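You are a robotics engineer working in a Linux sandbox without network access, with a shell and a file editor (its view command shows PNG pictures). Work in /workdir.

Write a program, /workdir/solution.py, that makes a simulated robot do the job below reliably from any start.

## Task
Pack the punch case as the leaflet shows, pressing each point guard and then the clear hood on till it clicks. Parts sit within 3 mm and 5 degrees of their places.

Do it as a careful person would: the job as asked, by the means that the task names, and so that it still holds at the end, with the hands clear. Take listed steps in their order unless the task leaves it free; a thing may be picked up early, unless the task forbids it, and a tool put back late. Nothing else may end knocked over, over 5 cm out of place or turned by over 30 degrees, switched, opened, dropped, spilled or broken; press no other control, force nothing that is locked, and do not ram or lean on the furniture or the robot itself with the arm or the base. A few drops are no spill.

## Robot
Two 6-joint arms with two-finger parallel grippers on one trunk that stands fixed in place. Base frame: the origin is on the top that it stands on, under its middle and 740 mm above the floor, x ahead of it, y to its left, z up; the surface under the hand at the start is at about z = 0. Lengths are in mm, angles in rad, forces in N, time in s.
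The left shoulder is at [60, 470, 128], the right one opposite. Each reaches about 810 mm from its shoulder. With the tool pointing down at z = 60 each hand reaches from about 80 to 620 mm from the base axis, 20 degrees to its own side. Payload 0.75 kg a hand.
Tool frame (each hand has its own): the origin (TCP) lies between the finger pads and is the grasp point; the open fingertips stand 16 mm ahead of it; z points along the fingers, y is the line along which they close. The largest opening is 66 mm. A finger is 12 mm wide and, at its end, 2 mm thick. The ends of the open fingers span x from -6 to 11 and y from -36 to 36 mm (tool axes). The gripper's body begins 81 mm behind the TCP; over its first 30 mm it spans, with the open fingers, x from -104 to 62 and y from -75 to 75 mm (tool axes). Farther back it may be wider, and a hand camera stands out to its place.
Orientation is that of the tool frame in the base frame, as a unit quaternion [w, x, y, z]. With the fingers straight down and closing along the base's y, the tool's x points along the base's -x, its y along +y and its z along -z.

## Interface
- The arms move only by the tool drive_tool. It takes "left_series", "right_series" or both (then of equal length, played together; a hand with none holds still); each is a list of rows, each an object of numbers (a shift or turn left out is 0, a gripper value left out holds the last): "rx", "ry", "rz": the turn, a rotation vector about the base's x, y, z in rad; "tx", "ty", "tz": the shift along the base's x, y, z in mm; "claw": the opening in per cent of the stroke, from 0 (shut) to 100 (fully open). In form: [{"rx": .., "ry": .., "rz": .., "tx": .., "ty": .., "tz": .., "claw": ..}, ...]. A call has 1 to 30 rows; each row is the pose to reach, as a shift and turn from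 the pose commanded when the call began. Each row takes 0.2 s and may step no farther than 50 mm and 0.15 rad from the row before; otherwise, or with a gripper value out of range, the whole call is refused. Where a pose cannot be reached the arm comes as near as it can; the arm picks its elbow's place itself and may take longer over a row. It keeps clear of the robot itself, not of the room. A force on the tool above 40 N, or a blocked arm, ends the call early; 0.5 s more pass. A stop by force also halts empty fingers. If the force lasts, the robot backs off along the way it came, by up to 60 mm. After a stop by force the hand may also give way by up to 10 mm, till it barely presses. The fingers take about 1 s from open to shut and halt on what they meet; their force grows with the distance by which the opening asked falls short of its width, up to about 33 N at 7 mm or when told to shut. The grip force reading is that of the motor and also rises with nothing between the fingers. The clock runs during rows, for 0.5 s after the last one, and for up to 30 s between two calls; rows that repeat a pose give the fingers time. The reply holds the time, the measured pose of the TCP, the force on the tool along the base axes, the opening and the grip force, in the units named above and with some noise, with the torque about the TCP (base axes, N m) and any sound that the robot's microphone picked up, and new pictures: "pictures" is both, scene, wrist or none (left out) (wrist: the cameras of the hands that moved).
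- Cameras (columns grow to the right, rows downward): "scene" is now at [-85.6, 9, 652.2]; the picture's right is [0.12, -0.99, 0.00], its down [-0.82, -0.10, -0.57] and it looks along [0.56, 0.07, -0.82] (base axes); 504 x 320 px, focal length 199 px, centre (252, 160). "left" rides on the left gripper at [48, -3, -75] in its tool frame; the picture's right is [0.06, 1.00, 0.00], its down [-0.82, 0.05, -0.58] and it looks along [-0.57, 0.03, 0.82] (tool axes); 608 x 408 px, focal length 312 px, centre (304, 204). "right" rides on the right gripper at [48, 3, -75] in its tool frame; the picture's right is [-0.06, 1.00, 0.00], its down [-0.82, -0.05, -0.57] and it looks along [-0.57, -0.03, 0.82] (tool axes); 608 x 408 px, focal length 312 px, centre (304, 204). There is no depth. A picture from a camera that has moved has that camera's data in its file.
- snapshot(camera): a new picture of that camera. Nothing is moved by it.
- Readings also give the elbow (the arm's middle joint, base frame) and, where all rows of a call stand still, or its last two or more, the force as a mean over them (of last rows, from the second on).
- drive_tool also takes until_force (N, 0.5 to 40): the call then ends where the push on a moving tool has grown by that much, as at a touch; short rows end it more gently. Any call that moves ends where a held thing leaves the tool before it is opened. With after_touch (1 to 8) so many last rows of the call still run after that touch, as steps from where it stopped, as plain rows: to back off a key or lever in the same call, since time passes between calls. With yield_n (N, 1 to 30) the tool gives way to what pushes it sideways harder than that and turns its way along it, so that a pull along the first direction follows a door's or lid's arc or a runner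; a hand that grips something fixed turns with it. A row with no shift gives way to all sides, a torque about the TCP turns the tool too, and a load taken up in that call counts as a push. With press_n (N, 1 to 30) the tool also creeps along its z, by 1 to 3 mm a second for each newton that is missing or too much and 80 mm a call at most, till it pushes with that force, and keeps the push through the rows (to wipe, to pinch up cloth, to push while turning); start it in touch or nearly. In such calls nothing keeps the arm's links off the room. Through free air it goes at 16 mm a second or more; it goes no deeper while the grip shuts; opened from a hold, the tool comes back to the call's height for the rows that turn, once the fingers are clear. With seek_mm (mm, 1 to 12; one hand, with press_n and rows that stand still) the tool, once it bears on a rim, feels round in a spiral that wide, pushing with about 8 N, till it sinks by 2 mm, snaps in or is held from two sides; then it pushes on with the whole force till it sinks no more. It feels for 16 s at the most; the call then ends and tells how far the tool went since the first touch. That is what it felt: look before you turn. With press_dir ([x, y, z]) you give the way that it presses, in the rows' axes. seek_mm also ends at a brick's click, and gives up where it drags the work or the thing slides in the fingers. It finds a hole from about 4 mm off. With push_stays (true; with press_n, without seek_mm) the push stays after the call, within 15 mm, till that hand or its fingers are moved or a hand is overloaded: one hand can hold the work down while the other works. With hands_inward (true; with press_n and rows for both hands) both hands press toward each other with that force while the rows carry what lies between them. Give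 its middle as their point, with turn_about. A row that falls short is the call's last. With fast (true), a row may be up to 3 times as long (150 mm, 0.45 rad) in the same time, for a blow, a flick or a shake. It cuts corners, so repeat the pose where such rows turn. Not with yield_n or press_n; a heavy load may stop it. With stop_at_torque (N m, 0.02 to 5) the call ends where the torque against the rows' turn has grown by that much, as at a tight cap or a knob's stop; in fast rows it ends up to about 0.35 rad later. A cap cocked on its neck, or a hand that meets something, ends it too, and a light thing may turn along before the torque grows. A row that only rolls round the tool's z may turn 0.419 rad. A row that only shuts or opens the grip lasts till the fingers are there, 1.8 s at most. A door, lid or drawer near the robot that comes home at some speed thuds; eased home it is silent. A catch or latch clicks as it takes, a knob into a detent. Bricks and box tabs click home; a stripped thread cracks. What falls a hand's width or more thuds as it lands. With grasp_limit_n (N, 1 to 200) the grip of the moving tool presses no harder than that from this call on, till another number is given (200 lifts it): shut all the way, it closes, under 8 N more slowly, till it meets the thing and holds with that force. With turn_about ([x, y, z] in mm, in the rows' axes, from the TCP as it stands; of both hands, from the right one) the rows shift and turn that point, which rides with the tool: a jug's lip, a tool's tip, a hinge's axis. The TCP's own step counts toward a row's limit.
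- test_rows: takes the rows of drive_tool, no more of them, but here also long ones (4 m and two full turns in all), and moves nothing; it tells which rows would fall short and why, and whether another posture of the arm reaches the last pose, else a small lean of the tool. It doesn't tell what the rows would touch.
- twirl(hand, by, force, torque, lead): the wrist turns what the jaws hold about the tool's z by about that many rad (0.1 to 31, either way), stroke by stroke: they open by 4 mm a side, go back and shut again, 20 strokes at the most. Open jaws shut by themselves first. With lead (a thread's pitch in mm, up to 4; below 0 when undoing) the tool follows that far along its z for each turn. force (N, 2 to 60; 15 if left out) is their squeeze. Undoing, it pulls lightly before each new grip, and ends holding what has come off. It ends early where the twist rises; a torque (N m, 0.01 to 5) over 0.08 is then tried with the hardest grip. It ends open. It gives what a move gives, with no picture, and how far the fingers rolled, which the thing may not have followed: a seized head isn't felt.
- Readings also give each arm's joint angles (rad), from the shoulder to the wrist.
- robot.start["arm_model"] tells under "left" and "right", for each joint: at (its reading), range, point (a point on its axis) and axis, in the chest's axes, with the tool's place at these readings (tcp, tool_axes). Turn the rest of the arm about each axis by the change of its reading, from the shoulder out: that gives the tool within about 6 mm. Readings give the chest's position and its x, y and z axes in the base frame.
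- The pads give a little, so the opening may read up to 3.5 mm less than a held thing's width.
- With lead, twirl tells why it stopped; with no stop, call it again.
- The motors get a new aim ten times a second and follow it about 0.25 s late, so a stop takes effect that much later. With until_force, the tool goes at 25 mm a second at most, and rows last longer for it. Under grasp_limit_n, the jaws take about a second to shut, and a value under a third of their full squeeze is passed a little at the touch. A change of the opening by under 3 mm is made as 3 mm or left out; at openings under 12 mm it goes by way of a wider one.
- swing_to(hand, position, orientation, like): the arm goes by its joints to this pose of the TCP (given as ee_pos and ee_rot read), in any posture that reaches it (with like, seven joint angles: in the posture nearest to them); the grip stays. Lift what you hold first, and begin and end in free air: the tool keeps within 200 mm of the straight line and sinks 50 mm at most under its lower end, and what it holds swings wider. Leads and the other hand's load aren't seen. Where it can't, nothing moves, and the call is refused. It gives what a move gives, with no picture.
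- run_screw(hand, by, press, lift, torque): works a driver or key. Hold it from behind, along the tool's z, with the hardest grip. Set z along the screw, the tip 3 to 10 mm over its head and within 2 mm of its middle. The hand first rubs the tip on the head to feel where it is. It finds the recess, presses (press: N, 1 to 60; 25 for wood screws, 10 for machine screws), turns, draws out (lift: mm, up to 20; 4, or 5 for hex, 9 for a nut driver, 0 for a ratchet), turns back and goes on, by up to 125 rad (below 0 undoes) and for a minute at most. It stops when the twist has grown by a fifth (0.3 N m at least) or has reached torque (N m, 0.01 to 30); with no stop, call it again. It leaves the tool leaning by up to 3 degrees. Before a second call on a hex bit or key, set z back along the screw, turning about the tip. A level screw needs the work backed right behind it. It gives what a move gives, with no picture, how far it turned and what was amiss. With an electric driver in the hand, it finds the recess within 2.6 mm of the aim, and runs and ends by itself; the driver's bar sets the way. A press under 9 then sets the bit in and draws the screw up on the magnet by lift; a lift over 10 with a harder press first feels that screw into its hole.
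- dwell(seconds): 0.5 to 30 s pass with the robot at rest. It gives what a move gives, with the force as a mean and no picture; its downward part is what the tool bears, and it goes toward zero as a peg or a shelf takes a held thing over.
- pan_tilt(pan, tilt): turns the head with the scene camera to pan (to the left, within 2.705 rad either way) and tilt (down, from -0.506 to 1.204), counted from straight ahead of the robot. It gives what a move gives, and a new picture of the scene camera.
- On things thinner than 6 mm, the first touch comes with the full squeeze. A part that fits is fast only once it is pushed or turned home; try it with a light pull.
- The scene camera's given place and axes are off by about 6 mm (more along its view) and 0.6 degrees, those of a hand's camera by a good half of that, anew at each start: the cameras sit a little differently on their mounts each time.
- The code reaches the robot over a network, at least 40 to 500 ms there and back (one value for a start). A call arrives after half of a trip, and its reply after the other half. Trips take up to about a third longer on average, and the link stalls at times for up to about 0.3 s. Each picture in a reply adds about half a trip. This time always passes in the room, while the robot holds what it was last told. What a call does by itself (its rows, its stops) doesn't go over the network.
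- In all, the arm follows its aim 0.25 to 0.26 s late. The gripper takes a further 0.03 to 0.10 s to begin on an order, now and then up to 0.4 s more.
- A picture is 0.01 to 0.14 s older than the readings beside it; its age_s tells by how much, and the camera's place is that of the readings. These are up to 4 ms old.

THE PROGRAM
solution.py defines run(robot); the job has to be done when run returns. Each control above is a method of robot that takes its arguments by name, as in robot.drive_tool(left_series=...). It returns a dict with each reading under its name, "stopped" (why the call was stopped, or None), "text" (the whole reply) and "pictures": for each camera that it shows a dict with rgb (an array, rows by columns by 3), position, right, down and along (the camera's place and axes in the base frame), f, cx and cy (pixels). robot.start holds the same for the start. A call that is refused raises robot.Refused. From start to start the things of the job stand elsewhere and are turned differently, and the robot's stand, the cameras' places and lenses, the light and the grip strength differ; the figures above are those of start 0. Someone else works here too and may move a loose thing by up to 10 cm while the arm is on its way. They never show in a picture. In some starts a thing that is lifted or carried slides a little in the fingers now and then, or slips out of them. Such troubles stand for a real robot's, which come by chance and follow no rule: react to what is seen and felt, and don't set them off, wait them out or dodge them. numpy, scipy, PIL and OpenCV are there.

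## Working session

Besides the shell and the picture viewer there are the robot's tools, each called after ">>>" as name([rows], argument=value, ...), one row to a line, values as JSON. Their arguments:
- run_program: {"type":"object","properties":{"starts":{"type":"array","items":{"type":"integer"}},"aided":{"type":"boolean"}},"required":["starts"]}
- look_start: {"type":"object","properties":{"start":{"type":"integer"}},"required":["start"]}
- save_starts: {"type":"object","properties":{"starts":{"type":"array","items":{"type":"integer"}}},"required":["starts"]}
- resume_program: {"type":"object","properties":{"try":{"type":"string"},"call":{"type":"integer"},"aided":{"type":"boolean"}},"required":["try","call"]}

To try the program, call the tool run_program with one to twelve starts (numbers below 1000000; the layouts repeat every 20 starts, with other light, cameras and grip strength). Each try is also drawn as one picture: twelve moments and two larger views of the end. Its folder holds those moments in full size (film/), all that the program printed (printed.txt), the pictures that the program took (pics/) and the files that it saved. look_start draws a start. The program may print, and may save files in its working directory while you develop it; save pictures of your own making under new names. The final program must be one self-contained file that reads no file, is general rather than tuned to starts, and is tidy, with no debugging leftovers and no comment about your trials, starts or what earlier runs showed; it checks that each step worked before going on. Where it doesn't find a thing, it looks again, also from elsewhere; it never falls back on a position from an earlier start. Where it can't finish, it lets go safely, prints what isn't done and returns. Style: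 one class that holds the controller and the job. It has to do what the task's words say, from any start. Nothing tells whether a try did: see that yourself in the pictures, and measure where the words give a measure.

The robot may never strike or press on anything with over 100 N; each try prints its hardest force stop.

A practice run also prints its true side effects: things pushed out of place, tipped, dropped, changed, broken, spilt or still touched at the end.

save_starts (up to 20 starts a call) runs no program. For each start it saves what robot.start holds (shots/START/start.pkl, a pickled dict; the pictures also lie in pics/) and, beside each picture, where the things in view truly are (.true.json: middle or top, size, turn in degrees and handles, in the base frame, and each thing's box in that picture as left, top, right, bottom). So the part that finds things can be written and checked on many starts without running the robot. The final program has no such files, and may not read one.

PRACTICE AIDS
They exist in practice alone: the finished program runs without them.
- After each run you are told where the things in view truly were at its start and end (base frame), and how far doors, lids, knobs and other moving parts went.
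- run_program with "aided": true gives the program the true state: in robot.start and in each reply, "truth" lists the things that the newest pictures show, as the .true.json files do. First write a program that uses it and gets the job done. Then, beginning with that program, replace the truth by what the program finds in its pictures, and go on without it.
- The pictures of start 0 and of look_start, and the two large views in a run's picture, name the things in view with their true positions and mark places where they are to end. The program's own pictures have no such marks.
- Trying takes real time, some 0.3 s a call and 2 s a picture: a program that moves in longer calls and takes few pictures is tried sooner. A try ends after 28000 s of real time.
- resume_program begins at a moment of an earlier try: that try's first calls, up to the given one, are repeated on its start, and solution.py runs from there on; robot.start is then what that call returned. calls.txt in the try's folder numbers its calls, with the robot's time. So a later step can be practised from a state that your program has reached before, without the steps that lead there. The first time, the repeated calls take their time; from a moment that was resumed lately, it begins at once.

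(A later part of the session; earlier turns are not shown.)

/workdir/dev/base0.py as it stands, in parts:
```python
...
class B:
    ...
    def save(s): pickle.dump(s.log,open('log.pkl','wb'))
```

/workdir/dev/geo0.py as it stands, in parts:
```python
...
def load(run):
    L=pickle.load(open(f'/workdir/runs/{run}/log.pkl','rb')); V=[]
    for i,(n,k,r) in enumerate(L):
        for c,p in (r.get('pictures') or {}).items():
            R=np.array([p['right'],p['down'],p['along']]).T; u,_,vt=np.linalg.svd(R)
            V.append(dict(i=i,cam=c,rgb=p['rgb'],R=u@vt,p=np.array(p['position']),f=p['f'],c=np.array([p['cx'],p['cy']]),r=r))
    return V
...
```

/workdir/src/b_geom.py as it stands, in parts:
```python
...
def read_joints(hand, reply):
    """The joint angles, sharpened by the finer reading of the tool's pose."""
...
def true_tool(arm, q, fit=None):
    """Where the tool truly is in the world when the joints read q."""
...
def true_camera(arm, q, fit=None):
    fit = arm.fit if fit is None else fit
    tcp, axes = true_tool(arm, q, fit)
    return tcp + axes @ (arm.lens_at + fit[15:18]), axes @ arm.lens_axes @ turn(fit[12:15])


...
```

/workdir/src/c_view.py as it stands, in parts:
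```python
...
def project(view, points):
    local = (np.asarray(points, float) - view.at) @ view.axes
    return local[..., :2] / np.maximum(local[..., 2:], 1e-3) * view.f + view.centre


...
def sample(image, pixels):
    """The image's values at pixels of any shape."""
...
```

```bash
cd /workdir && cat src/c_view.py && cat dev/off.py && cat dev/base0.py && cat dev/e5.py
```

```text
# ---------------------------------------------------------------- pictures

def project(view, points):
    local = (np.asarray(points, float) - view.at) @ view.axes
    return local[..., :2] / np.maximum(local[..., 2:], 1e-3) * view.f + view.centre


def depth(view, points):
    return (np.asarray(points, float) - view.at) @ view.axes[:, 2]


def ray(view, pixel):
    flat = (np.asarray(pixel, float) - view.centre) / view.f
    return np.concatenate([flat, np.ones(flat.shape[:-1] + (1,))], -1) @ view.axes.T


def on_level(view, pixel, z):
    way = ray(view, pixel)
    return view.at + way * (z - view.at[2]) / np.minimum(way[..., 2:], -1e-3)


def sample(image, pixels):
    """The image's values at pixels of any shape."""
    flat = np.asarray(pixels, np.float32).reshape(-1, 2)
    rows = -(-len(flat) // 1024)
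    if rows == 0:
        return np.zeros(pixels.shape[:-1] + image.shape[2:], image.dtype)
    grid = np.zeros((rows * 1024, 2), np.float32)
    grid[:len(flat)] = np.clip(flat, -9, 9999)
    out = cv2.remap(image, grid.reshape(rows, 1024, 2), None, cv2.INTER_LINEAR)
    return out.reshape((-1,) + image.shape[2:])[:len(flat)].reshape(pixels.shape[:-1] + image.shape[2:])


def in_sight(view, pixels):
    """True where pixels lie in the picture and not behind the hand's own fingers."""
    return sample(view.clear, pixels) > 250


def normals_in(view, points, tangents):
    """Pixels of points on edges, and the unit normals of those edges in the picture."""
    pixels = project(view, points)
    way = unit(project(view, points + 0.1 * tangents) - pixels)
    return pixels, np.stack([way[:, 1], -way[:, 0]], 1)


def peaks(response, offsets):
    """For each row the place and height of its highest peak; height 0 if it is at an end."""
    rows, k = np.arange(len(response)), response[:, 1:-1].argmax(1) + 1
    a, b, c = response[rows, k - 1], response[rows, k], response[rows, k + 1]
    fine = np.clip(0.5 * (a - c) / np.minimum(a - 2 * b + c, -1e-9), -0.5, 0.5)
    return offsets[k] + fine * (offsets[1] - offsets[0]), np.where((b >= a) & (b >= c), b, 0)


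# ---------------------------------------------------------------- the board and the foot

BOARD_TOP, FOOT_TOP = 12.0, 42.0
HOLES = np.array([[0.0, 87.0 - 29.0 * k, FOOT_TOP] for k in range(7)])
RINGS = [(8.2, 11.0)] * 2 + [(9.7, 12.5)] * 2 + [(11.25, 14.0)] * 2 + [(12.2, 15.0)]
RING, CREAM, BLUE = range(3)


def fixed_edges():
    """Points on the edges of rings, stops, rack and board, with the brighter side to the left.

    The outward direction is that of the upright face under an edge; zero where there is none.
    """
    rows = []
    for hole, radii in zip(HOLES, RINGS):
        for radius, way in zip(radii, (-1, 1)):
            for a in np.arange(18) * np.pi / 9:
                rows.append([*(hole + radius * heading(a)), *(way * heading(a + np.pi / 2)), 0, 0, 0, RING])

    def box(x0, x1, y0, y1, z, kind, counts):
        corners = np.array([(x0, y0, z), (x1, y0, z), (x1, y1, z), (x0, y1, z)], float)
        for a, b, count in zip(corners, np.roll(corners, -1, 0), counts):
            for t in (np.arange(count) + 0.5) / max(count, 1):
                rows.append([*(a + (b - a) * t), *unit(b - a), *cross(unit(b - a), UP), kind])

    box(-109.72, 149.72, -289.72, 289.72, 11.0, BLUE, (26, 58, 26, 58))
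    box(-44.1, 44.1, 138.8, 271.2, 21.45, CREAM, (12, 20, 12, 20))
    box(-37.5, 37.5, -66, 66, 16.45, CREAM, (0, 16, 0, 16))
    box(-17, 17, -118.45, 118.45, 16.45, CREAM, (5, 0, 5, 0))
    rows = np.array(rows)
    return rows[:, :3], rows[:, 3:6], rows[:, 6:9], rows[:, 9].astype(int)


FIXED_EDGES = fixed_edges()


def edge_shades(rgb):
    """Three shades in which rings, cream and the blue board are brighter than what is round them."""
    r, g, b = np.moveaxis(rgb, -1, 0)
    return np.stack([np.maximum(np.maximum(r, g), b), r, 2 * (b - r) / (r + g + b + 0.15)], -1)


def edges_in(view, margin=0):
    points, tangents, outward, kinds = FIXED_EDGES
    face_shows = ((view.at - points) * outward).sum(1) > 0
    pixels = project(view, points)
    keep = (depth(view, points) > 25) & (np.abs(pixels - view.centre) < view.centre + margin).all(1)
    return points[keep], tangents[keep], kinds[keep], face_shows[keep]


def rough_turn(view, reach):
    """Turns the camera, by up to reach, to where the fixed edges meet most of the picture's."""
    points, tangents, kinds, _ = edges_in(view, 30)
    keep = (kinds != RING) | (cross(points - HOLES[np.abs(points[:, None, 1] - HOLES[:, 1]).argmin(1)], tangents)[:, 2] > 0)
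    points, tangents, kinds = points[keep], tangents[keep], kinds[keep]
    normals = normals_in(view, points, tangents)[1]
    shades = edge_shades(view.rgb)
    soft = cv2.GaussianBlur(shades, (0, 0), 3.0 * view.f / 312)
    soft[..., RING] = cv2.GaussianBlur(shades[..., RING], (0, 0), 1.5 * view.f / 312)
    slopes = np.stack([cv2.Sobel(soft, -1, 1, 0), cv2.Sobel(soft, -1, 0, 1)], -1) * (view.clear > 250)[..., None, None]
    steps = np.arange(-reach, reach + 1e-6, 0.5 * DEG)
    turns = np.array([(a, b, c) for a in steps for b in steps for c in steps[len(steps) // 2 % 2::2]])
    tries = view.axes @ Rotation.from_rotvec(turns).as_matrix()
    scores = []
    for some in np.array_split(tries, len(tries) // 500 + 1):
        local = (points - view.at) @ some
        pixels = np.rint(local[..., :2] / local[..., 2:] * view.f + view.centre).astype(int)
        inside = ((pixels >= 0) & (pixels < view.clear.shape[::-1])).all(-1)
        pixels *= inside[..., None]
        meets = (slopes[pixels[..., 1], pixels[..., 0], kinds] * normals).sum(-1) * inside
        scores.append(np.clip(meets, -0.25, 0.25).sum(1))
    view.axes = tries[np.concatenate(scores).argmax()]


def locate_camera(view, spread, reaches):
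    """Fits the view's pose to the fixed edges, given the covariance of its turn and place.

    Returns the information that the picture holds on the pose, its pull away from the fitted
    pose, and the counts of edge points that agree and that were looked for.
    """
    at0, axes0, prior = view.at, view.axes, np.linalg.inv(spread)
    info, pull, agree, sought = np.zeros((6, 6)), np.zeros(6), 0, 0
    for reach in reaches:
        points, tangents, kinds, face_shows = edges_in(view)
        keep = ~face_shows | (reach > 3)
        points, tangents, kinds = points[keep], tangents[keep], kinds[keep]
        pixels, normals = normals_in(view, points, tangents)
        offsets = np.arange(-reach - 1, reach + 1.01, 0.5)
        lines = pixels[:, None] + normals[:, None] * offsets[:, None]
        seen = in_sight(view, lines).all(1)
        if seen.sum() < 8:
            break
        shades = edge_shades(sample(view.rgb, lines))[np.arange(len(kinds)), :, kinds]
        shift, height = peaks(shades[:, 2:] - shades[:, :-2], offsets[1:-1])
        good = seen & (height > 0.02)
        points, normals, found = points[good], normals[good], (pixels + normals * shift[:, None])[good]
        for _ in range(3):
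            miss = ((found - project(view, points)) * normals).sum(1)
            arm, z = points - view.at, depth(view, points)[:, None]
            flat = (project(view, points) - view.centre) / view.f
            grad = view.f / z * (np.c_[normals, -(normals * flat).sum(1)] @ view.axes.T)
            slope = np.c_[cross(grad, arm), -grad]
            weight = 1 / (1 + (miss / (0.25 * reach)) ** 2) / max(1.0, 0.5 * reach) ** 2
            info, pull = slope.T * weight @ slope, slope.T * weight @ miss
            away = np.r_[turn_of(view.axes @ axes0.T), view.at - at0]
            step = np.linalg.solve(info + prior, pull - prior @ away)
            view.axes, view.at = turn(step[:3]) @ view.axes, view.at + step[3:]
            pull = pull - info @ step
        agree, sought = int((np.abs(miss) < 0.8).sum()), int(seen.sum())
    return info, pull, agree, sought


PICTURE_JITTER = np.diag(np.r_[[0.0006] * 3, [0.15] * 3] ** 2)


def calibrate(arm, view, q):
    """Locates a hand's picture and lets it improve that arm's calibration. True if it did."""
    slope = camera_slope(arm, q)
    spread = slope @ arm.spread @ slope.T + PICTURE_JITTER
    doubt = np.sqrt(np.trace(spread[:3, :3]) + np.trace(spread[3:, 3:]) / 250 ** 2)
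    at, axes = view.at, view.axes = true_camera(arm, q)
    if doubt > 0.8 * DEG:
        rough_turn(view, np.ceil(min(3 * doubt, 7 * DEG) / DEG) * DEG)
        reaches = (10, 8, 6, 4, 3, 2, 1.5)
    else:
        reaches = (6, 4, 3, 2, 1.5) if doubt > 0.3 * DEG else (3, 2, 1.5)
    info, pull, agree, sought = locate_camera(view, spread, reaches)
    view.agreement = (agree, sought)
    if agree < (120 if doubt > 0.8 * DEG else 25) or agree < 0.55 * sought:
        view.at, view.axes = at, axes
        return False
    soften = np.linalg.inv(np.eye(6) + info @ PICTURE_JITTER)
    away = np.r_[turn_of(view.axes @ axes.T), view.at - at]
    arm.sights.append(Bag(slope=slope, info=soften @ info, pull=soften @ (pull + info @ away), fit=arm.fit,
                          q=q, at=at, axes=axes))
    for _ in range(2):
        total, right = np.diag(CALIBRATION_SPREAD ** -2.0), -arm.fit / CALIBRATION_SPREAD ** 2
        for s in arm.sights:
            at, axes = true_camera(arm, s.q)
            m = axes @ s.axes.T
            moved = turn_of(m) if np.trace(m) < 2.9999 else np.array([m[2, 1], m[0, 2], m[1, 0]])
            left = s.pull - s.info @ np.r_[moved, at - s.at]
            total += s.slope.T @ s.info @ s.slope
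            right += s.slope.T @ left
        arm.spread = np.linalg.inv(total)
        arm.fit = arm.fit + arm.spread @ right
    return True

import sys,glob,pickle,time
import numpy as np
np.set_printoptions(precision=2,suppress=True,linewidth=170)
for f in sorted(glob.glob('/workdir/src/[a-c]_*.py')): exec(compile(open(f).read(),f,'exec'))
from geo2 import fingers
def newarm(h,start,F):
    p=start['pictures'][h];tcp,ax=forward(h,read_joints(h,start))[:2];A=np.array([p['right'],p['down'],p['along']]).T
    return Bag(hand=h,fit=np.zeros(18),spread=np.diag(CALIBRATION_SPREAD**2),world=Bag(origin=np.array(F,float),axes=np.eye(3)),lens_at=ax.T@(p['position']-tcp),lens_axes=Rotation.from_matrix(ax.T@A).as_matrix(),sights=[])
def mkview(p):
    c=(~fingers(p['rgb'])).astype(np.uint8)*255;c[[0,-1]]=0;c[:,[0,-1]]=0
    return Bag(rgb=cv2.GaussianBlur(p['rgb'].astype(np.float32)/255,(0,0),.7),raw=p['rgb'],clear=c,f=p['f'],centre=np.array([p['cx'],p['cy']])-.5)
def calib_run(run,F,nmax=99,verbose=False):
    L=pickle.load(open(f'/workdir/runs/{run}/log.pkl','rb'));arms={h:newarm(h,L[0][2],F) for h in HANDS};V=[]
    for i,(n,k,r) in enumerate(L[1:]):
        for h,p in (r.get('pictures')or{}).items():
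            if h=='scene':continue
            v=mkview(p);v.q=read_joints(h,r);v.r=r;v.hand=h;v.i=i+1;at,ax=true_camera(arms[h],v.q);t=time.time()
            ok=len(arms[h].sights)<nmax and calibrate(arms[h],v,v.q);V.append(v)
            if verbose and hasattr(v,'agreement'):print(h,ok,v.agreement,np.degrees(norm(turn_of(v.axes@ax.T))).round(2),v.at-at,'%.2f'%(time.time()-t))
    return arms,V
if __name__=='__main__':
    arms,V=calib_run('007_start5',(290,10,0),16,True)
    for a in arms.values():print(a.fit/np.r_[[DEG]*9,1,1,1,[DEG]*3,1,1,1],'\n',np.sqrt(np.diag(a.spread))/np.r_[[DEG]*9,1,1,1,[DEG]*3,1,1,1],a.lens_at)
    pickle.dump((arms,[Bag(**{k:x for k,x in vars(v).items() if k not in('rgb',)}) for v in V]),open('/workdir/v/cal7.pkl','wb'))
import numpy as np, pickle, time, os
from scipy.spatial.transform import Rotation as Rot
def q2R(q): return Rot.from_quat([q[1],q[2],q[3],q[0]]).as_matrix()
def rv(v): return Rot.from_rotvec(v).as_matrix()
def lg(R): return Rot.from_matrix(R).as_rotvec()
DOWN=np.diag([-1.,1,-1])
def ori(yaw,pitch=0,roll=0):
    return rv([0,0,np.radians(yaw)])@DOWN@rv([0,np.radians(pitch),0])@rv([np.radians(roll),0,0])
class B:
    def __init__(s,robot):
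        s.r=robot; s.last=robot.start; s.log=[('start',{},robot.start)]
        s.cmd={h:(np.array(s.last[h+'_ee_pos']),q2R(s.last[h+'_ee_rot'])) for h in('left','right')}
    def call(s,name,**k):
        t=time.time(); r=getattr(s.r,name)(**k)
        r['_dt']=time.time()-t; r['_cmd']=dict(s.cmd)
        s.log.append((name,k,r))
        if 'left_ee_pos' in r: s.last=r
        return r
    def go(s,h,p,R,claw=None,step=30,rot=.12,hold=2,**k):
        p0,R0=s.cmd[h]; d=np.array(p,float)-p0; w=lg(R@R0.T)
        n=max(1,int(np.ceil(max(np.linalg.norm(d)/step,np.linalg.norm(w)/rot))))
        if n+hold>30:
            s.go(h,p0+d/2,rv(w/2)@R0,claw,step,rot,0); return s.go(h,p,R,claw,step,rot,hold,**k)
        rows=[]
        for i in range(1,n+1+hold):
            f=min(1,i/n); row=dict(zip(('tx','ty','tz','rx','ry','rz'),map(float,np.r_[d*f,w*f])))
            if claw is not None: row['claw']=claw
            rows.append(row)
        s.cmd[h]=(np.array(p,float),R)
        r=s.call('drive_tool',**{h+'_series':rows},**k)
        e=np.array(r[h+'_ee_pos'])-p; er=np.degrees(lg(q2R(r[h+'_ee_rot'])@R.T))
        print(len(s.log)-1,h,np.round(p,1),'err',e.round(1),er.round(1),'F',r[h+'_ft_force'],r['stopped'],'t',r['clock'],'dt %.1f'%r['_dt'])
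        return r
    def save(s): pickle.dump(s.log,open('log.pkl','wb'))
def run(robot):
    b=B(robot); rng=np.random.default_rng(1)
    F=np.array([t['centre'] for t in robot.start['truth'] if t['name']=='case foot'][0]);F[2]=0
    def ok(h,p,R):
        q=ik(h,p,R)
        if q is None or (q<LO+.1).any() or (q>HI-.1).any() or q[2]<.5 or q[4]<.4:return False
        P=p+np.array([[x,y,z] for x in(-104,62) for y in(-75,75) for z in(-81,-130)]+[[0,36,16],[0,-36,16],[0,0,-220]])@R.T
        return P[:,2].min()>112 and P[:,0].max()<F[0]+175 and P[:,0].min()>70
    def path(h,a,c):
        w=lg(c[1]@a[1].T);qs=None
        for f in np.linspace(0,1,12)[1:]:
            p=a[0]+(c[0]-a[0])*f;R=rv(w*f)@a[1]
            if not ok(h,p,R):return False
            q=ik(h,p,R)
            if qs is not None and abs(q-qs).max()>.6:return False
            qs=q
        return True
    def gq(h,q,claw=None,**k):
        q0=ik(h,*b.cmd[h]);n=int(np.ceil(abs(q-q0).sum()/.11))+1
        if n>27:
            gq(h,(q+q0)/2,claw);return gq(h,q,claw,**k)
        p0,R0=b.cmd[h];rows=[]
        for i in range(1,n+4):
            p,R,_,_=fk(h,q0+(q-q0)*min(1,i/n));rows.append(dict(zip(('tx','ty','tz','rx','ry','rz'),map(float,np.r_[p-p0,lg(R@R0.T)]))))
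        b.cmd[h]=(p,R);r=b.call('drive_tool',**{h+'_series':rows},**k)
    try:
        park={'left':[150,420,280],'right':[150,-420,280]}
        b.go('right',park['right'],ori(0))
        for h in('left','right'):
            sg=SIGN[h]; b.go(h,[F[0]-30,-120*sg,220],ori(30*sg))
            n=0
            for it in range(20000):
                R=ori(sg*rng.uniform(-60,150),rng.uniform(-35,50),rng.uniform(-20,20))
                tg=F+[rng.uniform(-40,30),-sg*rng.uniform(0,130),25]
                p=tg-R@np.array([-.57,0,.82])*rng.uniform(220,330)-R@[48,0,-75]
                if not .6<np.linalg.norm(lg(R@b.cmd[h][1].T))<1.3 or not path(h,b.cmd[h],(p,R)):continue
                b.go(h,p,R,pictures='wrist',claw=100,hold=3);n+=1
                if n>=16:break
            b.go(h,[F[0]-30,-120*sg,240],b.cmd[h][1]);b.go(h,[F[0]-30,-200*sg,240],ori(45*sg));b.go(h,park[h],ori(0))
        b.go('left',[250,110,200],ori(0))
        for dist,z,pt in((-130,175,-55),(-210,260,-57)):
            b.go('right',[250,-250,200],ori(90,-40))
            b.go('right',[250,dist,z],ori(90,pt),claw=100)
            for claw in(100,25) if z<200 else (100,):
                for y in(-180,-150,-120,-90,-60,-30,0,30,60,90)[::1 if claw==100 else -1]:
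                    b.go('left',[250,110,200],ori(y/2+b.yaw/2) if hasattr(b,'yaw') else ori(-90),claw=claw)
                    b.go('left',[250,110,200],ori(y),claw=claw,hold=5);b.yaw=y
                    b.call('snapshot',camera='right')
        b.go('left',[250,110,200],ori(0))
        b.go('right',[250,-250,200],ori(90,-40))
        for claw in(100,75,50,25,0):
            b.go('left',[250,110,200],ori(0),claw=claw,hold=6,pictures='wrist')
            b.go('right',[250,-250,200],ori(90,-40),claw=claw,hold=6,pictures='wrist')
    finally: b.save()
```

View /workdir/start0/pics/000_scene.png

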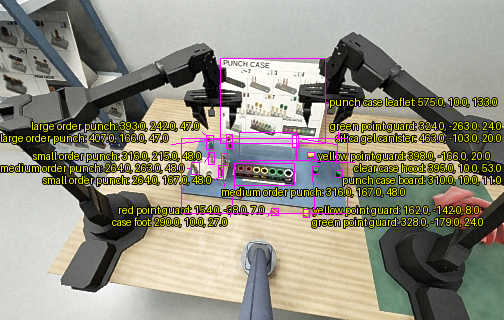

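```bash
cd /workdir && python3 - <<'E'
import pickle
L=pickle.load(open('runs/007_start5/log.pkl','rb'))
for n,k,r in L:
    if n=='snapshot':
        print(r.keys()); print(r['text'][:600]); print({a:b for a,b in r['pictures']['right'].items() if a!='rgb'}); break
print(L[5][2].keys()); print(L[5][2]['text'])
print(L[0][2]['arm_model']['left'])
E
cat truth.txt | head -60
```

```text
dict_keys(['stopped', 'text', 'taken', 'truth', 'pictures', '_dt', '_cmd'])
taken
{'position': array([ 244.7, -219.8,  183.1]), 'right': array([-0.9978,  0.02  ,  0.0638]), 'down': array([ 0.0637, -0.0099,  0.9979]), 'along': array([0.0206, 0.9997, 0.0085]), 'f': 312.2, 'cx': 304.0, 'cy': 204.0, 'age_s': 0.041}
dict_keys(['stopped', 'text', 'clock', 'left_ee_pos', 'left_ee_rot', 'left_ft_force', 'left_mean force', 'left_moment', 'left_opening', 'left_grasp_force', 'left_joint angles', 'left_elbow', 'right_ee_pos', 'right_ee_rot', 'right_ft_force', 'right_mean force', 'right_moment', 'right_opening', 'right_grasp_force', 'right_joint angles', 'right_elbow', "left joints allow a turn about the tool's z of", 'chest position', 'chest axes', 'head pan, tilt', 'truth', 'pictures', '_dt', '_cmd'])
clock: 14.7
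left_ee_pos: [240.6, 108.1, 155.8]
left_ee_rot: [0.046, 0.675, 0.723, 0.14]
left_ft_force: [-1.6, 6.4, 0.8]
left_mean force: [-1.59, 5.32, 1.68]
left_moment: [0.01, 0.14, 0.01]
left_opening: 66.1
left_grasp_force: 0.2
left_joint angles: [1.25, 0.199, 0.0, 1.585, -0.295, 1.419, -0.197]
left_elbow: [97.0, 358.2, 410.2]
right_ee_pos: [146.9, -422.1, 287.2]
right_ee_rot: [0.004, 0.001, 1.0, 0.005]
right_ft_force: [3.5, 3.0, 3.6]
right_mean force: [2.86, 3.41, 4.04]
right_moment: [-0.04, -0.03, -0.05]
right_opening: 66.1
right_grasp_force: 0.0
right_joint angles: [0.497, -0.831, 0.0, 2.018, 0.005, 1.943, 0.499]
right_elbow: [-100.0, -555.9, 373.9]
left joints allow a turn about the tool's z of: [2.793, -3.142]
chest position: [0.0, -0.1, 128.1]
chest axes: [[1.0, 0.0, 0.0], [0.0, 1.0, 0.0], [0.0, 0.0, 1.0]]
head pan, tilt: [0.019, 0.866]
{'at': [0.92345, 0.40055, 0.0, 1.00601, 0.00122, 1.74917, 0.92171], 'range': [[-3.05433, 3.05433], [-1.81514, 1.22173], [0.0, 0.0], [0.03491, 3.10669], [-3.05433, 3.05433], [-1.8326, 2.19911], [-3.05433, 3.05433]], 'point': [[60.0, 470.0, -48.0], [60.0, 470.0, 0.0], [60.0, 470.0, 0.0], [163.6, 333.0, 253.1], [282.6, 175.6, 285.8], [342.1, 96.9, 302.1], [341.1, 98.0, 197.4]], 'axis': [[0.0, 0.0, -1.0], [0.7977, 0.6031, 0.0], [0.0, 0.0, 0.0], [0.7977, 0.6031, 0.0], [-0.595, 0.7869, -0.1635], [0.7978, 0.6029, -0.0012], [0.0095, -0.0106, 0.9999]], 'slides': [False, False, False, False, False, False, False], 'tcp': [340.3, 99.0, 102.4], 'tool_axes': [[-1.0, 0.0011, 0.0087], [0.0012, 0.9999, 0.0106], [-0.0087, 0.0106, -0.9999]]}
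--- 0
   case foot              [290.0, 10.0, 27.0] [220.0, 58.0, 30.0] yaw -90.0 tilt 0 [12.0, 42.0] 
   clear case hood        [395.0, 10.0, 53.0] [213.0, 51.0, 81.0] yaw -90.0 tilt 0 [12.0, 93.0] 
   green point guard      [324.0, -263.0, 24.0] [20.0, 20.0, 23.0] yaw -16.0 tilt 0 [12.0, 35.0] 
   green point guard      [328.0, -179.0, 24.0] [20.0, 20.0, 23.0] yaw 23.0 tilt 0 [12.0, 35.0] 
   large order punch      [393.0, 242.0, 47.0] [20.0, 20.0, 70.0] yaw -75.0 tilt 0 [12.0, 82.0] 
   large order punch      [407.0, 166.0, 47.0] [20.0, 20.0, 70.0] yaw 115.0 tilt 0 [12.0, 82.0] 
   medium order punch     [264.0, 263.0, 48.0] [17.0, 17.0, 70.0] yaw -90.0 tilt 0 [13.0, 83.0] 
   medium order punch     [316.0, 167.0, 48.0] [17.0, 17.0, 70.0] yaw -90.0 tilt 0 [13.0, 83.0] 
   punch case board       [310.0, 10.0, 11.0] [580.0, 260.0, 22.0] yaw -90.0 tilt 0 [0.0, 22.0] 
   punch case leaflet     [575.0, 10.0, 133.0] [420.0, 193.0, 265.0] yaw -90.0 tilt 0 [0.0, 265.0] 
   red point guard        [154.0, -38.0, 7.0] [14.0, 14.0, 23.0] yaw 150.0 tilt 90 [-1.0, 15.0] 
   silica gel canister    [463.0, -103.0, 20.0] [22.0, 22.0, 48.0] yaw -157.0 tilt 61 [-2.0, 43.0] 
   small order punch      [264.0, 167.0, 48.0] [14.0, 14.0, 70.0] yaw -90.0 tilt 0 [13.0, 83.0] 
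   small order punch      [316.0, 215.0, 48.0] [14.0, 14.0, 70.0] yaw -90.0 tilt 0 [13.0, 83.0] 
   yellow point guard     [162.0, -142.0, 8.0] [17.0, 17.0, 23.0] yaw -9.0 tilt 90 [0.0, 17.0] 
   yellow point guard     [398.0, -166.0, 20.0] [17.0, 17.0, 23.0] yaw -96.0 tilt 90 [12.0, 29.0] 
--- 1
   case foot              [190.0, 10.0, 27.0] [220.0, 58.0, 30.0] yaw -90.0 tilt 0 [12.0, 42.0] 
   clear case hood        [295.0, 10.0, 53.0] [213.0, 51.0, 81.0] yaw -90.0 tilt 0 [12.0, 93.0] 
   green point guard      [249.0, -272.0, 24.0] [20.0, 20.0, 23.0] yaw 18.0 tilt 0 [12.0, 35.0] 
   green point guard      [286.0, -125.0, 24.0] [20.0, 20.0, 23.0] yaw 107.0 tilt 0 [12.0, 35.0] 
   large order punch      [231.0, 292.0, 47.0] [20.0, 20.0, 70.0] yaw -93.0 tilt 0 [12.0, 82.0] 
   large order punch      [338.0, 183.0, 47.0] [20.0, 20.0, 70.0] yaw -39.0 tilt 0 [12.0, 82.0] 
   medium order punch     [164.0, 263.0, 48.0] [17.0, 17.0, 70.0] yaw -90.0 tilt 0 [13.0, 83.0] 
   medium order punch     [216.0, 167.0, 48.0] [17.0, 17.0, 70.0] yaw -90.0 tilt 0 [13.0, 83.0] 
   punch case leaflet     [468.0, -7.0, 133.0] [420.0, 193.0, 265.0] yaw -90.0 tilt 0 [0.0, 265.0] 
   red point guard        [93.0, -342.0, 7.0] [14.0, 14.0, 23.0] yaw -101.0 tilt 90 [-2.0, 16.0] 
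   red point guard        [129.0, 138.0, 19.0] [14.0, 14.0, 23.0] yaw 15.0 tilt 90 [12.0, 26.0] 
   silica gel canister    [335.0, -147.0, 36.0] [22.0, 22.0, 48.0] yaw -65.0 tilt 0 [12.0, 60.0] 
   small order punch      [164.0, 167.0, 48.0] [14.0, 14.0, 70.0] yaw -90.0 tilt 0 [13.0, 83.0] 
   small order punch      [216.0, 215.0, 48.0] [14.0, 14.0, 70.0] yaw -90.0 tilt 0 [13.0, 83.0] 
   yellow point guard     [99.0, -210.0, 20.0] [17.0, 17.0, 23.0] yaw 152.0 tilt 90 [12.0, 29.0] 
   yellow point guard     [217.0, -164.0, 20.0] [17.0, 17.0, 23.0] yaw 17.0 tilt 90 [12.0, 29.0] 
--- 2
   case foot              [290.0, 10.0, 27.0] [220.0, 58.0, 30.0] yaw -90.0 tilt 0 [12.0, 42.0] 
   clear case hood        [395.0, 10.0, 53.0] [213.0, 51.0, 81.0] yaw -90.0 tilt 0 [12.0, 93.0] 
   green point guard      [344.0, -61.0, 24.0] [20.0, 20.0, 23.0] yaw -105.0 tilt 0 [12.0, 35.0] 
   green point guard      [362.0, -255.0, 24.0] [20.0, 20.0, 23.0] yaw -56.0 tilt 0 [12.0, 35.0] 
   large order punch      [375.0, 285.0, 47.0] [20.0, 20.0, 70.0] yaw -121.0 tilt 0 [12.0, 82.0] 
   large order punch      [406.0, 221.0, 47.0] [20.0, 20.0, 70.0] yaw 109.0 tilt 0 [12.0, 82.0] 
   medium order punch     [264.0, 263.0, 48.0] [17.0, 17.0, 70.0] yaw -90.0 tilt 0 [13.0, 83.0] 
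   medium order punch     [316.0, 167.0, 48.0] [17.0, 17.0, 70.0] yaw -90.0 tilt 0 [13.0, 83.0] 
   punch case board       [310.0, 10.0, 11.0] [580.0, 260.0, 22.0] yaw -90.0 tilt 0 [0.0, 22.0] 
   red point guard        [195.0, -177.0, 19.0] [14.0, 14.0, 23.0] yaw -167.0 tilt 90 [12.0, 26.0] 
   red point guard        [252.0, -297.0, 7.0] [14.0, 14.0, 23.0] yaw -55.0 tilt 90 [-3.0, 16.0] 
   silica gel canister    [429.0, -177.0, 36.0] [22.0, 22.0, 48.0] yaw 142.0 tilt 0 [12.0, 60.0] 
   small order punch      [264.0, 167.0, 48.0] [14.0, 14.0, 70.0] yaw -90.0 tilt 0 [13.0, 83.0] 
   small order punch      [316.0, 215.0, 48.0] [14.0, 14.0, 70.0] yaw -90.0 tilt 0 [13.0, 83.0] 
   yellow point guard     [207.0, 73.0, 20.0] [17.0, 17.0, 23.0] yaw -78.0 tilt 90 [12.0, 29.0] 
   yellow point guard     [357.0, -201.0, 20.0] [17.0, 17.0, 23.0] yaw 136.0 tilt 90 [12.0, 29.0] 
--- 3
   case foot              [290.0, 60.0, 27.0] [220.0, 58.0, 30.0] yaw -90.0 tilt 0 [12.0, 42.0] 
   clear case hood        [395.0, 60.0, 53.0] [213.0, 51.0, 81.0] yaw -90.0 tilt 0 [12.0, 93.0] 
   green point guard      [412.0, -247.0, 10.0] [20.0, 20.0, 23.0] yaw 1.0 tilt 90 [-1.0, 21.0] 
   green point guard      [431.0, -132.0, 24.0] [20.0, 20.0, 23.0] yaw 48.0 tilt 0 [12.0, 35.0] 
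   large order punch      [358.0, 331.0, 47.0] [20.0, 20.0, 70.0] yaw 100.0 tilt 0 [12.0, 82.0] 
   large order punch      [375.0, 214.0, 47.0] [20.0, 20.0, 70.0] yaw -51.0 tilt 0 [12.0, 82.0] 
   medium order punch     [264.0, 313.0, 48.0] [17.0, 17.0, 70.0] yaw -90.0 tilt 0 [13.0, 83.0] 
   medium order punch     [316.0, 217.0, 48.0] [17.0, 17.0, 70.0] yaw -90.0 tilt 0 [13.0, 83.0] 
```

```bash
cd /workdir && python3 - <<'E'
import re
s=open('dev/off.py').read()
s=s.replace("    for i,(n,k,r) in enumerate(L[1:]):\n","    last=L[0][2]\n    for i,(n,k,r) in enumerate(L[1:]):\n        if 'clock' in r:last=r\n")
s=s.replace("v.q=read_joints(h,r);v.r=r;","v.q=read_joints(h,last);v.r={a:b for a,b in last.items() if a!='pictures'};v.kind=n;")
open('dev/off.py','w').write(s)
E
cd dev && python3 off.py | tail -8; cd ..; python3 - <<'E'
import pickle,numpy as np
from PIL import Image
arms,V=pickle.load(open('v/cal7.pkl','rb'))
S=[v for v in V if v.kind=='snapshot'];print(len(S),len(V))
im=np.vstack([np.hstack([S[i*4+j].raw[::-1,::-1] for j in range(4)]) for i in range(3)])
Image.fromarray(im).resize((1824,918)).save('v/m.png')
E
```

```text
right True (310, 323) 0.04 [0.15 0.11 0.13] 0.01
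right True (377, 454) 0.13 [ 0.19 -0.22 -0.14] 0.01
right True (407, 440) 0.03 [0.11 0.01 0.01] 0.01
right True (342, 370) 0.02 [-0.02 -0.05 -0.08] 0.01
[ 0.74  0.09  0.23 -2.66 -0.66 -0.66  0.21 -0.27 -0.07 -0.85 -2.12  0.11  0.23 -0.37 -0.25  1.57 -0.93 -5.08] 
 [0.48 0.14 0.07 0.03 0.07 0.35 0.11 0.09 0.47 0.45 0.32 0.57 0.04 0.2  0.28 0.15 0.34 0.29] [ 48.08  -3.04 -74.36]
[-0.38  0.3   0.16  1.26 -0.18  1.16  0.1  -0.33 -0.06 -0.19 -0.83  0.07 -0.14  0.12  0.17  3.89 -0.16  0.6 ] 
 [0.48 0.11 0.06 0.03 0.05 0.35 0.08 0.06 0.47 0.56 0.27 0.49 0.03 0.2  0.28 0.14 0.34 0.29] [ 47.39   2.91 -75.91]
30 72
```

View /workdir/v/m.png

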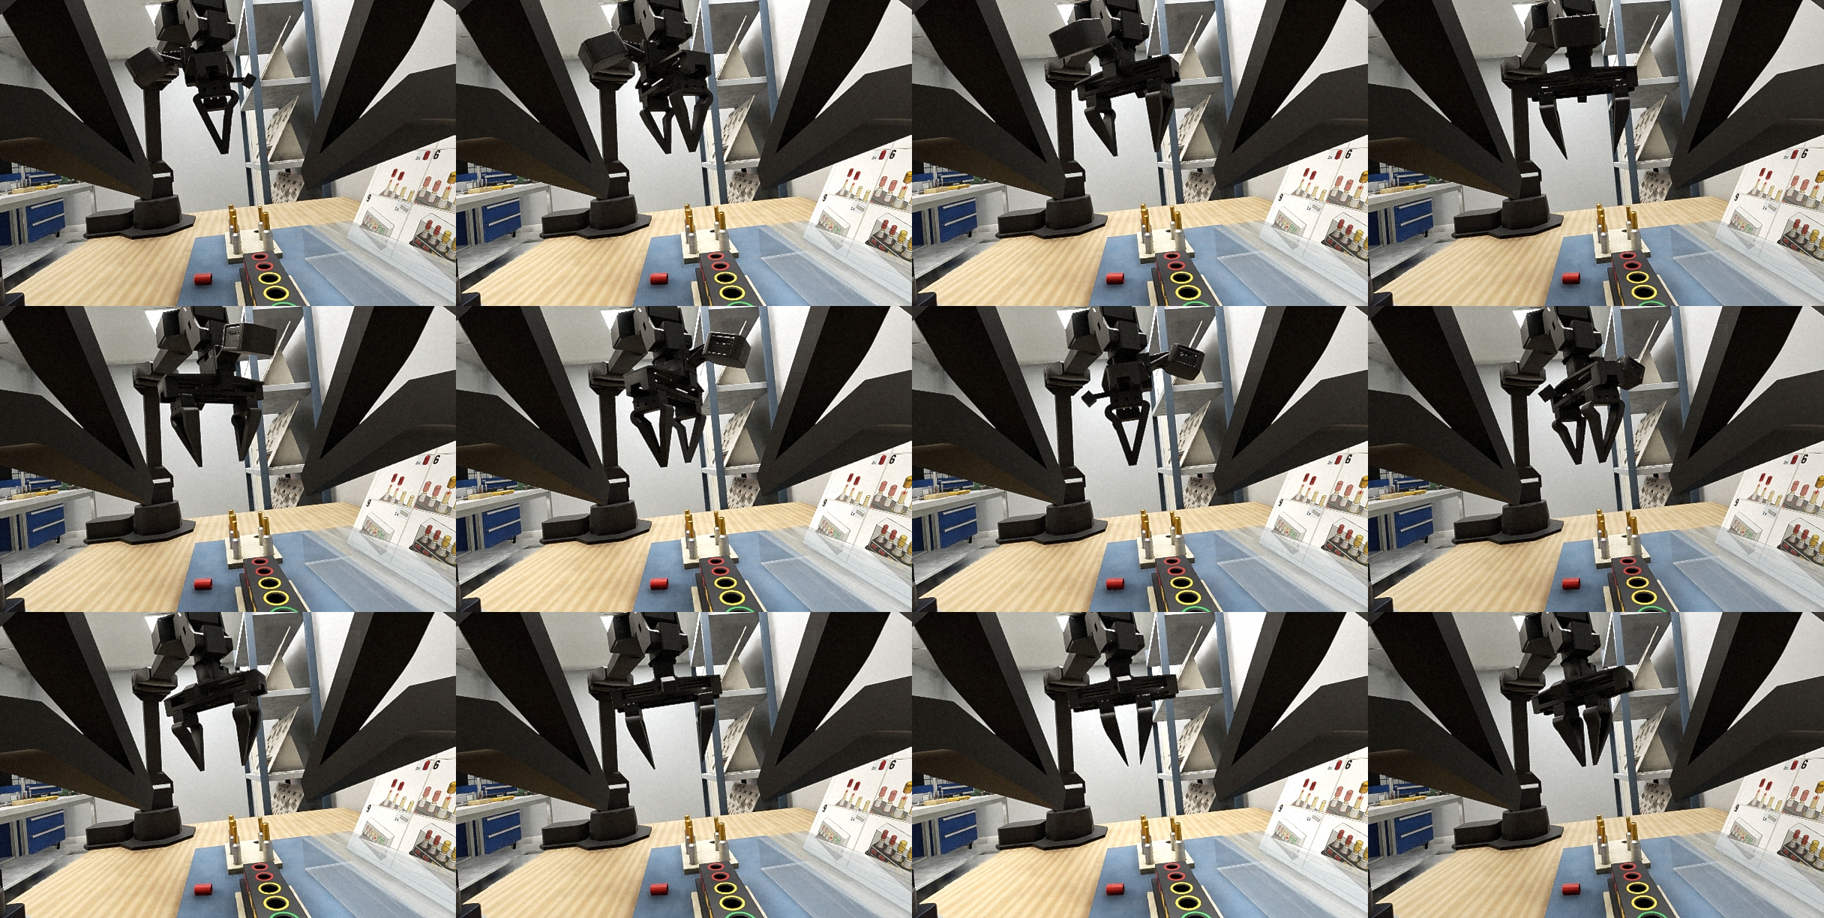

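```bash
cd /workdir && cat > dev/carve.py <<'E'
from off import *
import matplotlib
E
python3 -c "import matplotlib; print(matplotlib.__version__)"; cat > dev/carve.py <<'E'
from off import *
from PIL import Image
arms,V=pickle.load(open('/workdir/v/cal7.pkl','rb'))
S=[v for v in V if v.kind=='snapshot']
xs=np.arange(-120,80,1.);ys=np.arange(-90,91,1.);zs=np.arange(-230,25,1.)
def carve(views):
    G=np.stack(np.meshgrid(xs,ys,zs,indexing='ij'),-1).reshape(-1,3).astype(np.float32)
    keep=np.arange(len(G))
    for v in views:
        v.at,v.axes=true_camera(arms['right'],v.q)
        p,R=true_tool(arms['left'],read_joints('left',v.r))
        g=cv2.GaussianBlur(v.raw.astype(np.float32).max(2),(0,0),.6)
        m=(g<95).astype(np.uint8)*255
        m=cv2.morphologyEx(m,cv2.MORPH_CLOSE,np.ones((3,3),np.uint8))
        px=project(v,p+G[keep]@R.T)
        out=(px<1).any(1)|(px[:,0]>606)|(px[:,1]>406)
        keep=keep[out|(sample(m,px)>100)]
    o=np.zeros(len(G),bool);o[keep]=1
    return o.reshape(len(xs),len(ys),len(zs))
A=carve(S[:10]+S[20:]);B_=carve(S[10:20])
ims=[]
for O in(A,B_):
    for ax,t in((1,xs),(0,ys)):
        d=O.sum(ax).T; im=np.where(d>0,60+np.clip(d*2,0,150),255).astype(np.uint8)
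        im=cv2.cvtColor(cv2.resize(im,None,fx=3,fy=3,interpolation=0),cv2.COLOR_GRAY2RGB)
        for i,x in enumerate(t):
            if x%20==0: cv2.line(im,(i*3+1,0),(i*3+1,9999),(255,0,0) if x==0 else(150,200,255),1);cv2.putText(im,'%d'%x,(i*3,12),0,.35,(0,0,200))
        for i,x in enumerate(zs):
            if x%20==0: cv2.line(im,(0,i*3+1),(9999,i*3+1),(255,0,0) if x==0 else(150,200,255),1);cv2.putText(im,'%d'%x,(0,i*3),0,.35,(0,0,200))
        ims.append(im)
Image.fromarray(np.hstack([ims[0],ims[1],ims[3]])).save('/workdir/v/m.png')
print([ (v.r['left_opening']) for v in S])
for O in(A,B_):
  for z in range(20,-90,-6):
    sl=O[:,:,int(z-zs[0])];i,j=np.nonzero(sl[:,ys>0])
    if len(i):print(z,'x',xs[i].min(),xs[i].max(),'y',ys[ys>0][j].min(),ys[ys>0][j].max())
E
cd dev && python3 carve.py
```

```text
[66.1, 66.1, 66.1, 66.1, 66.1, 66.1, 66.1, 66.1, 66.1, 66.1, 16.4, 16.4, 16.4, 16.4, 16.4, 16.4, 16.4, 16.4, 16.4, 16.4, 65.8, 65.8, 65.8, 65.8, 65.8, 65.8, 65.8, 65.8, 65.8, 65.8]
14 x 0.0 8.0 y 33.0 35.0
8 x -3.0 9.0 y 34.0 37.0
2 x -5.0 11.0 y 34.0 40.0
-4 x -8.0 12.0 y 35.0 43.0
-10 x -10.0 13.0 y 35.0 46.0
-16 x -13.0 15.0 y 36.0 49.0
-22 x -15.0 16.0 y 37.0 52.0
-28 x -17.0 17.0 y 38.0 54.0
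-34 x -19.0 19.0 y 37.0 56.0
-40 x -22.0 21.0 y 38.0 58.0
-46 x -24.0 26.0 y 39.0 58.0
-52 x -25.0 27.0 y 40.0 61.0
-58 x -20.0 22.0 y 40.0 61.0
-64 x -19.0 20.0 y 40.0 64.0
-70 x -18.0 19.0 y 40.0 61.0
-76 x -19.0 55.0 y 1.0 77.0
-82 x -19.0 59.0 y 1.0 76.0
-88 x -36.0 53.0 y 4.0 77.0
14 x -1.0 8.0 y 9.0 9.0
8 x -3.0 9.0 y 9.0 12.0
2 x -5.0 10.0 y 10.0 15.0
-4 x -8.0 12.0 y 11.0 17.0
-10 x -10.0 13.0 y 11.0 20.0
-16 x -12.0 15.0 y 12.0 23.0
-22 x -15.0 15.0 y 13.0 26.0
-28 x -17.0 17.0 y 13.0 29.0
-34 x -19.0 18.0 y 14.0 32.0
-40 x -21.0 22.0 y 15.0 34.0
-46 x -24.0 25.0 y 15.0 34.0
-52 x -26.0 28.0 y 15.0 35.0
-58 x -20.0 24.0 y 16.0 37.0
-64 x -19.0 20.0 y 16.0 36.0
-70 x -19.0 20.0 y 1.0 39.0
-76 x -24.0 54.0 y 1.0 76.0
-82 x -24.0 59.0 y 1.0 78.0
-88 x -38.0 54.0 y 1.0 79.0Traceback (most recent call last):
  File "<string>", line 1, in <module>
    import matplotlib; print(matplotlib.__version__)
    ^^^^^^^^^^^^^^^^^
ModuleNotFoundError: No module named 'matplotlib'
```

View /workdir/v/m.png

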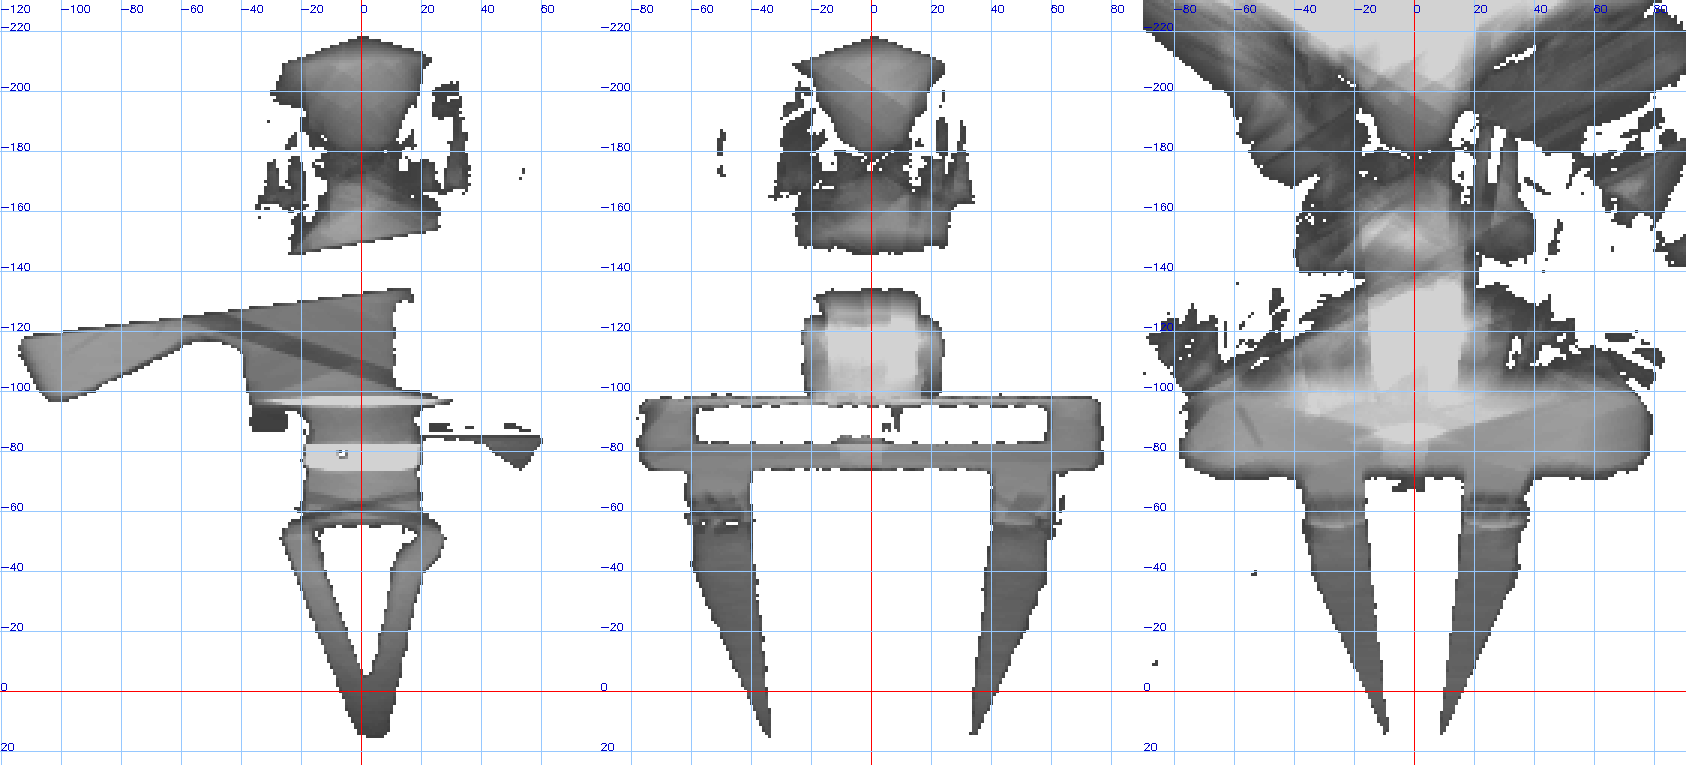

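```bash
cd /workdir
python3 - <<'E'
import pickle,numpy as np
from PIL import Image
arms,V=pickle.load(open('v/cal7.pkl','rb'))
S=[V[i] for i in (1,4,9,18,22,27)]
im=np.vstack([np.hstack([S[i*3+j].raw[::-1,::-1] for j in range(3)]) for i in range(2)])
Image.fromarray(im).save('v/m.png')
L=pickle.load(open('runs/007_start5/log.pkl','rb'))
for t in L[0][2]['truth'][:5]:print(t)
E
```

```text
{'name': 'small order punch', 'centre': [264.0, 167.0, 48.0], 'size': [14.0, 14.0, 70.0], 'yaw': -90.0, 'tilt': 0, 'foot_top_z': [13.0, 83.0]}
{'name': 'small order punch', 'centre': [316.0, 215.0, 48.0], 'size': [14.0, 14.0, 70.0], 'yaw': -90.0, 'tilt': 0, 'foot_top_z': [13.0, 83.0]}
{'name': 'medium order punch', 'centre': [264.0, 263.0, 48.0], 'size': [17.0, 17.0, 70.0], 'yaw': -90.0, 'tilt': 0, 'foot_top_z': [13.0, 83.0]}
{'name': 'medium order punch', 'centre': [316.0, 167.0, 48.0], 'size': [17.0, 17.0, 70.0], 'yaw': -90.0, 'tilt': 0, 'foot_top_z': [13.0, 83.0]}
{'name': 'large order punch', 'centre': [264.0, 215.0, 48.0], 'size': [20.0, 20.0, 70.0], 'yaw': -90.0, 'tilt': 0, 'foot_top_z': [13.0, 83.0]}
```

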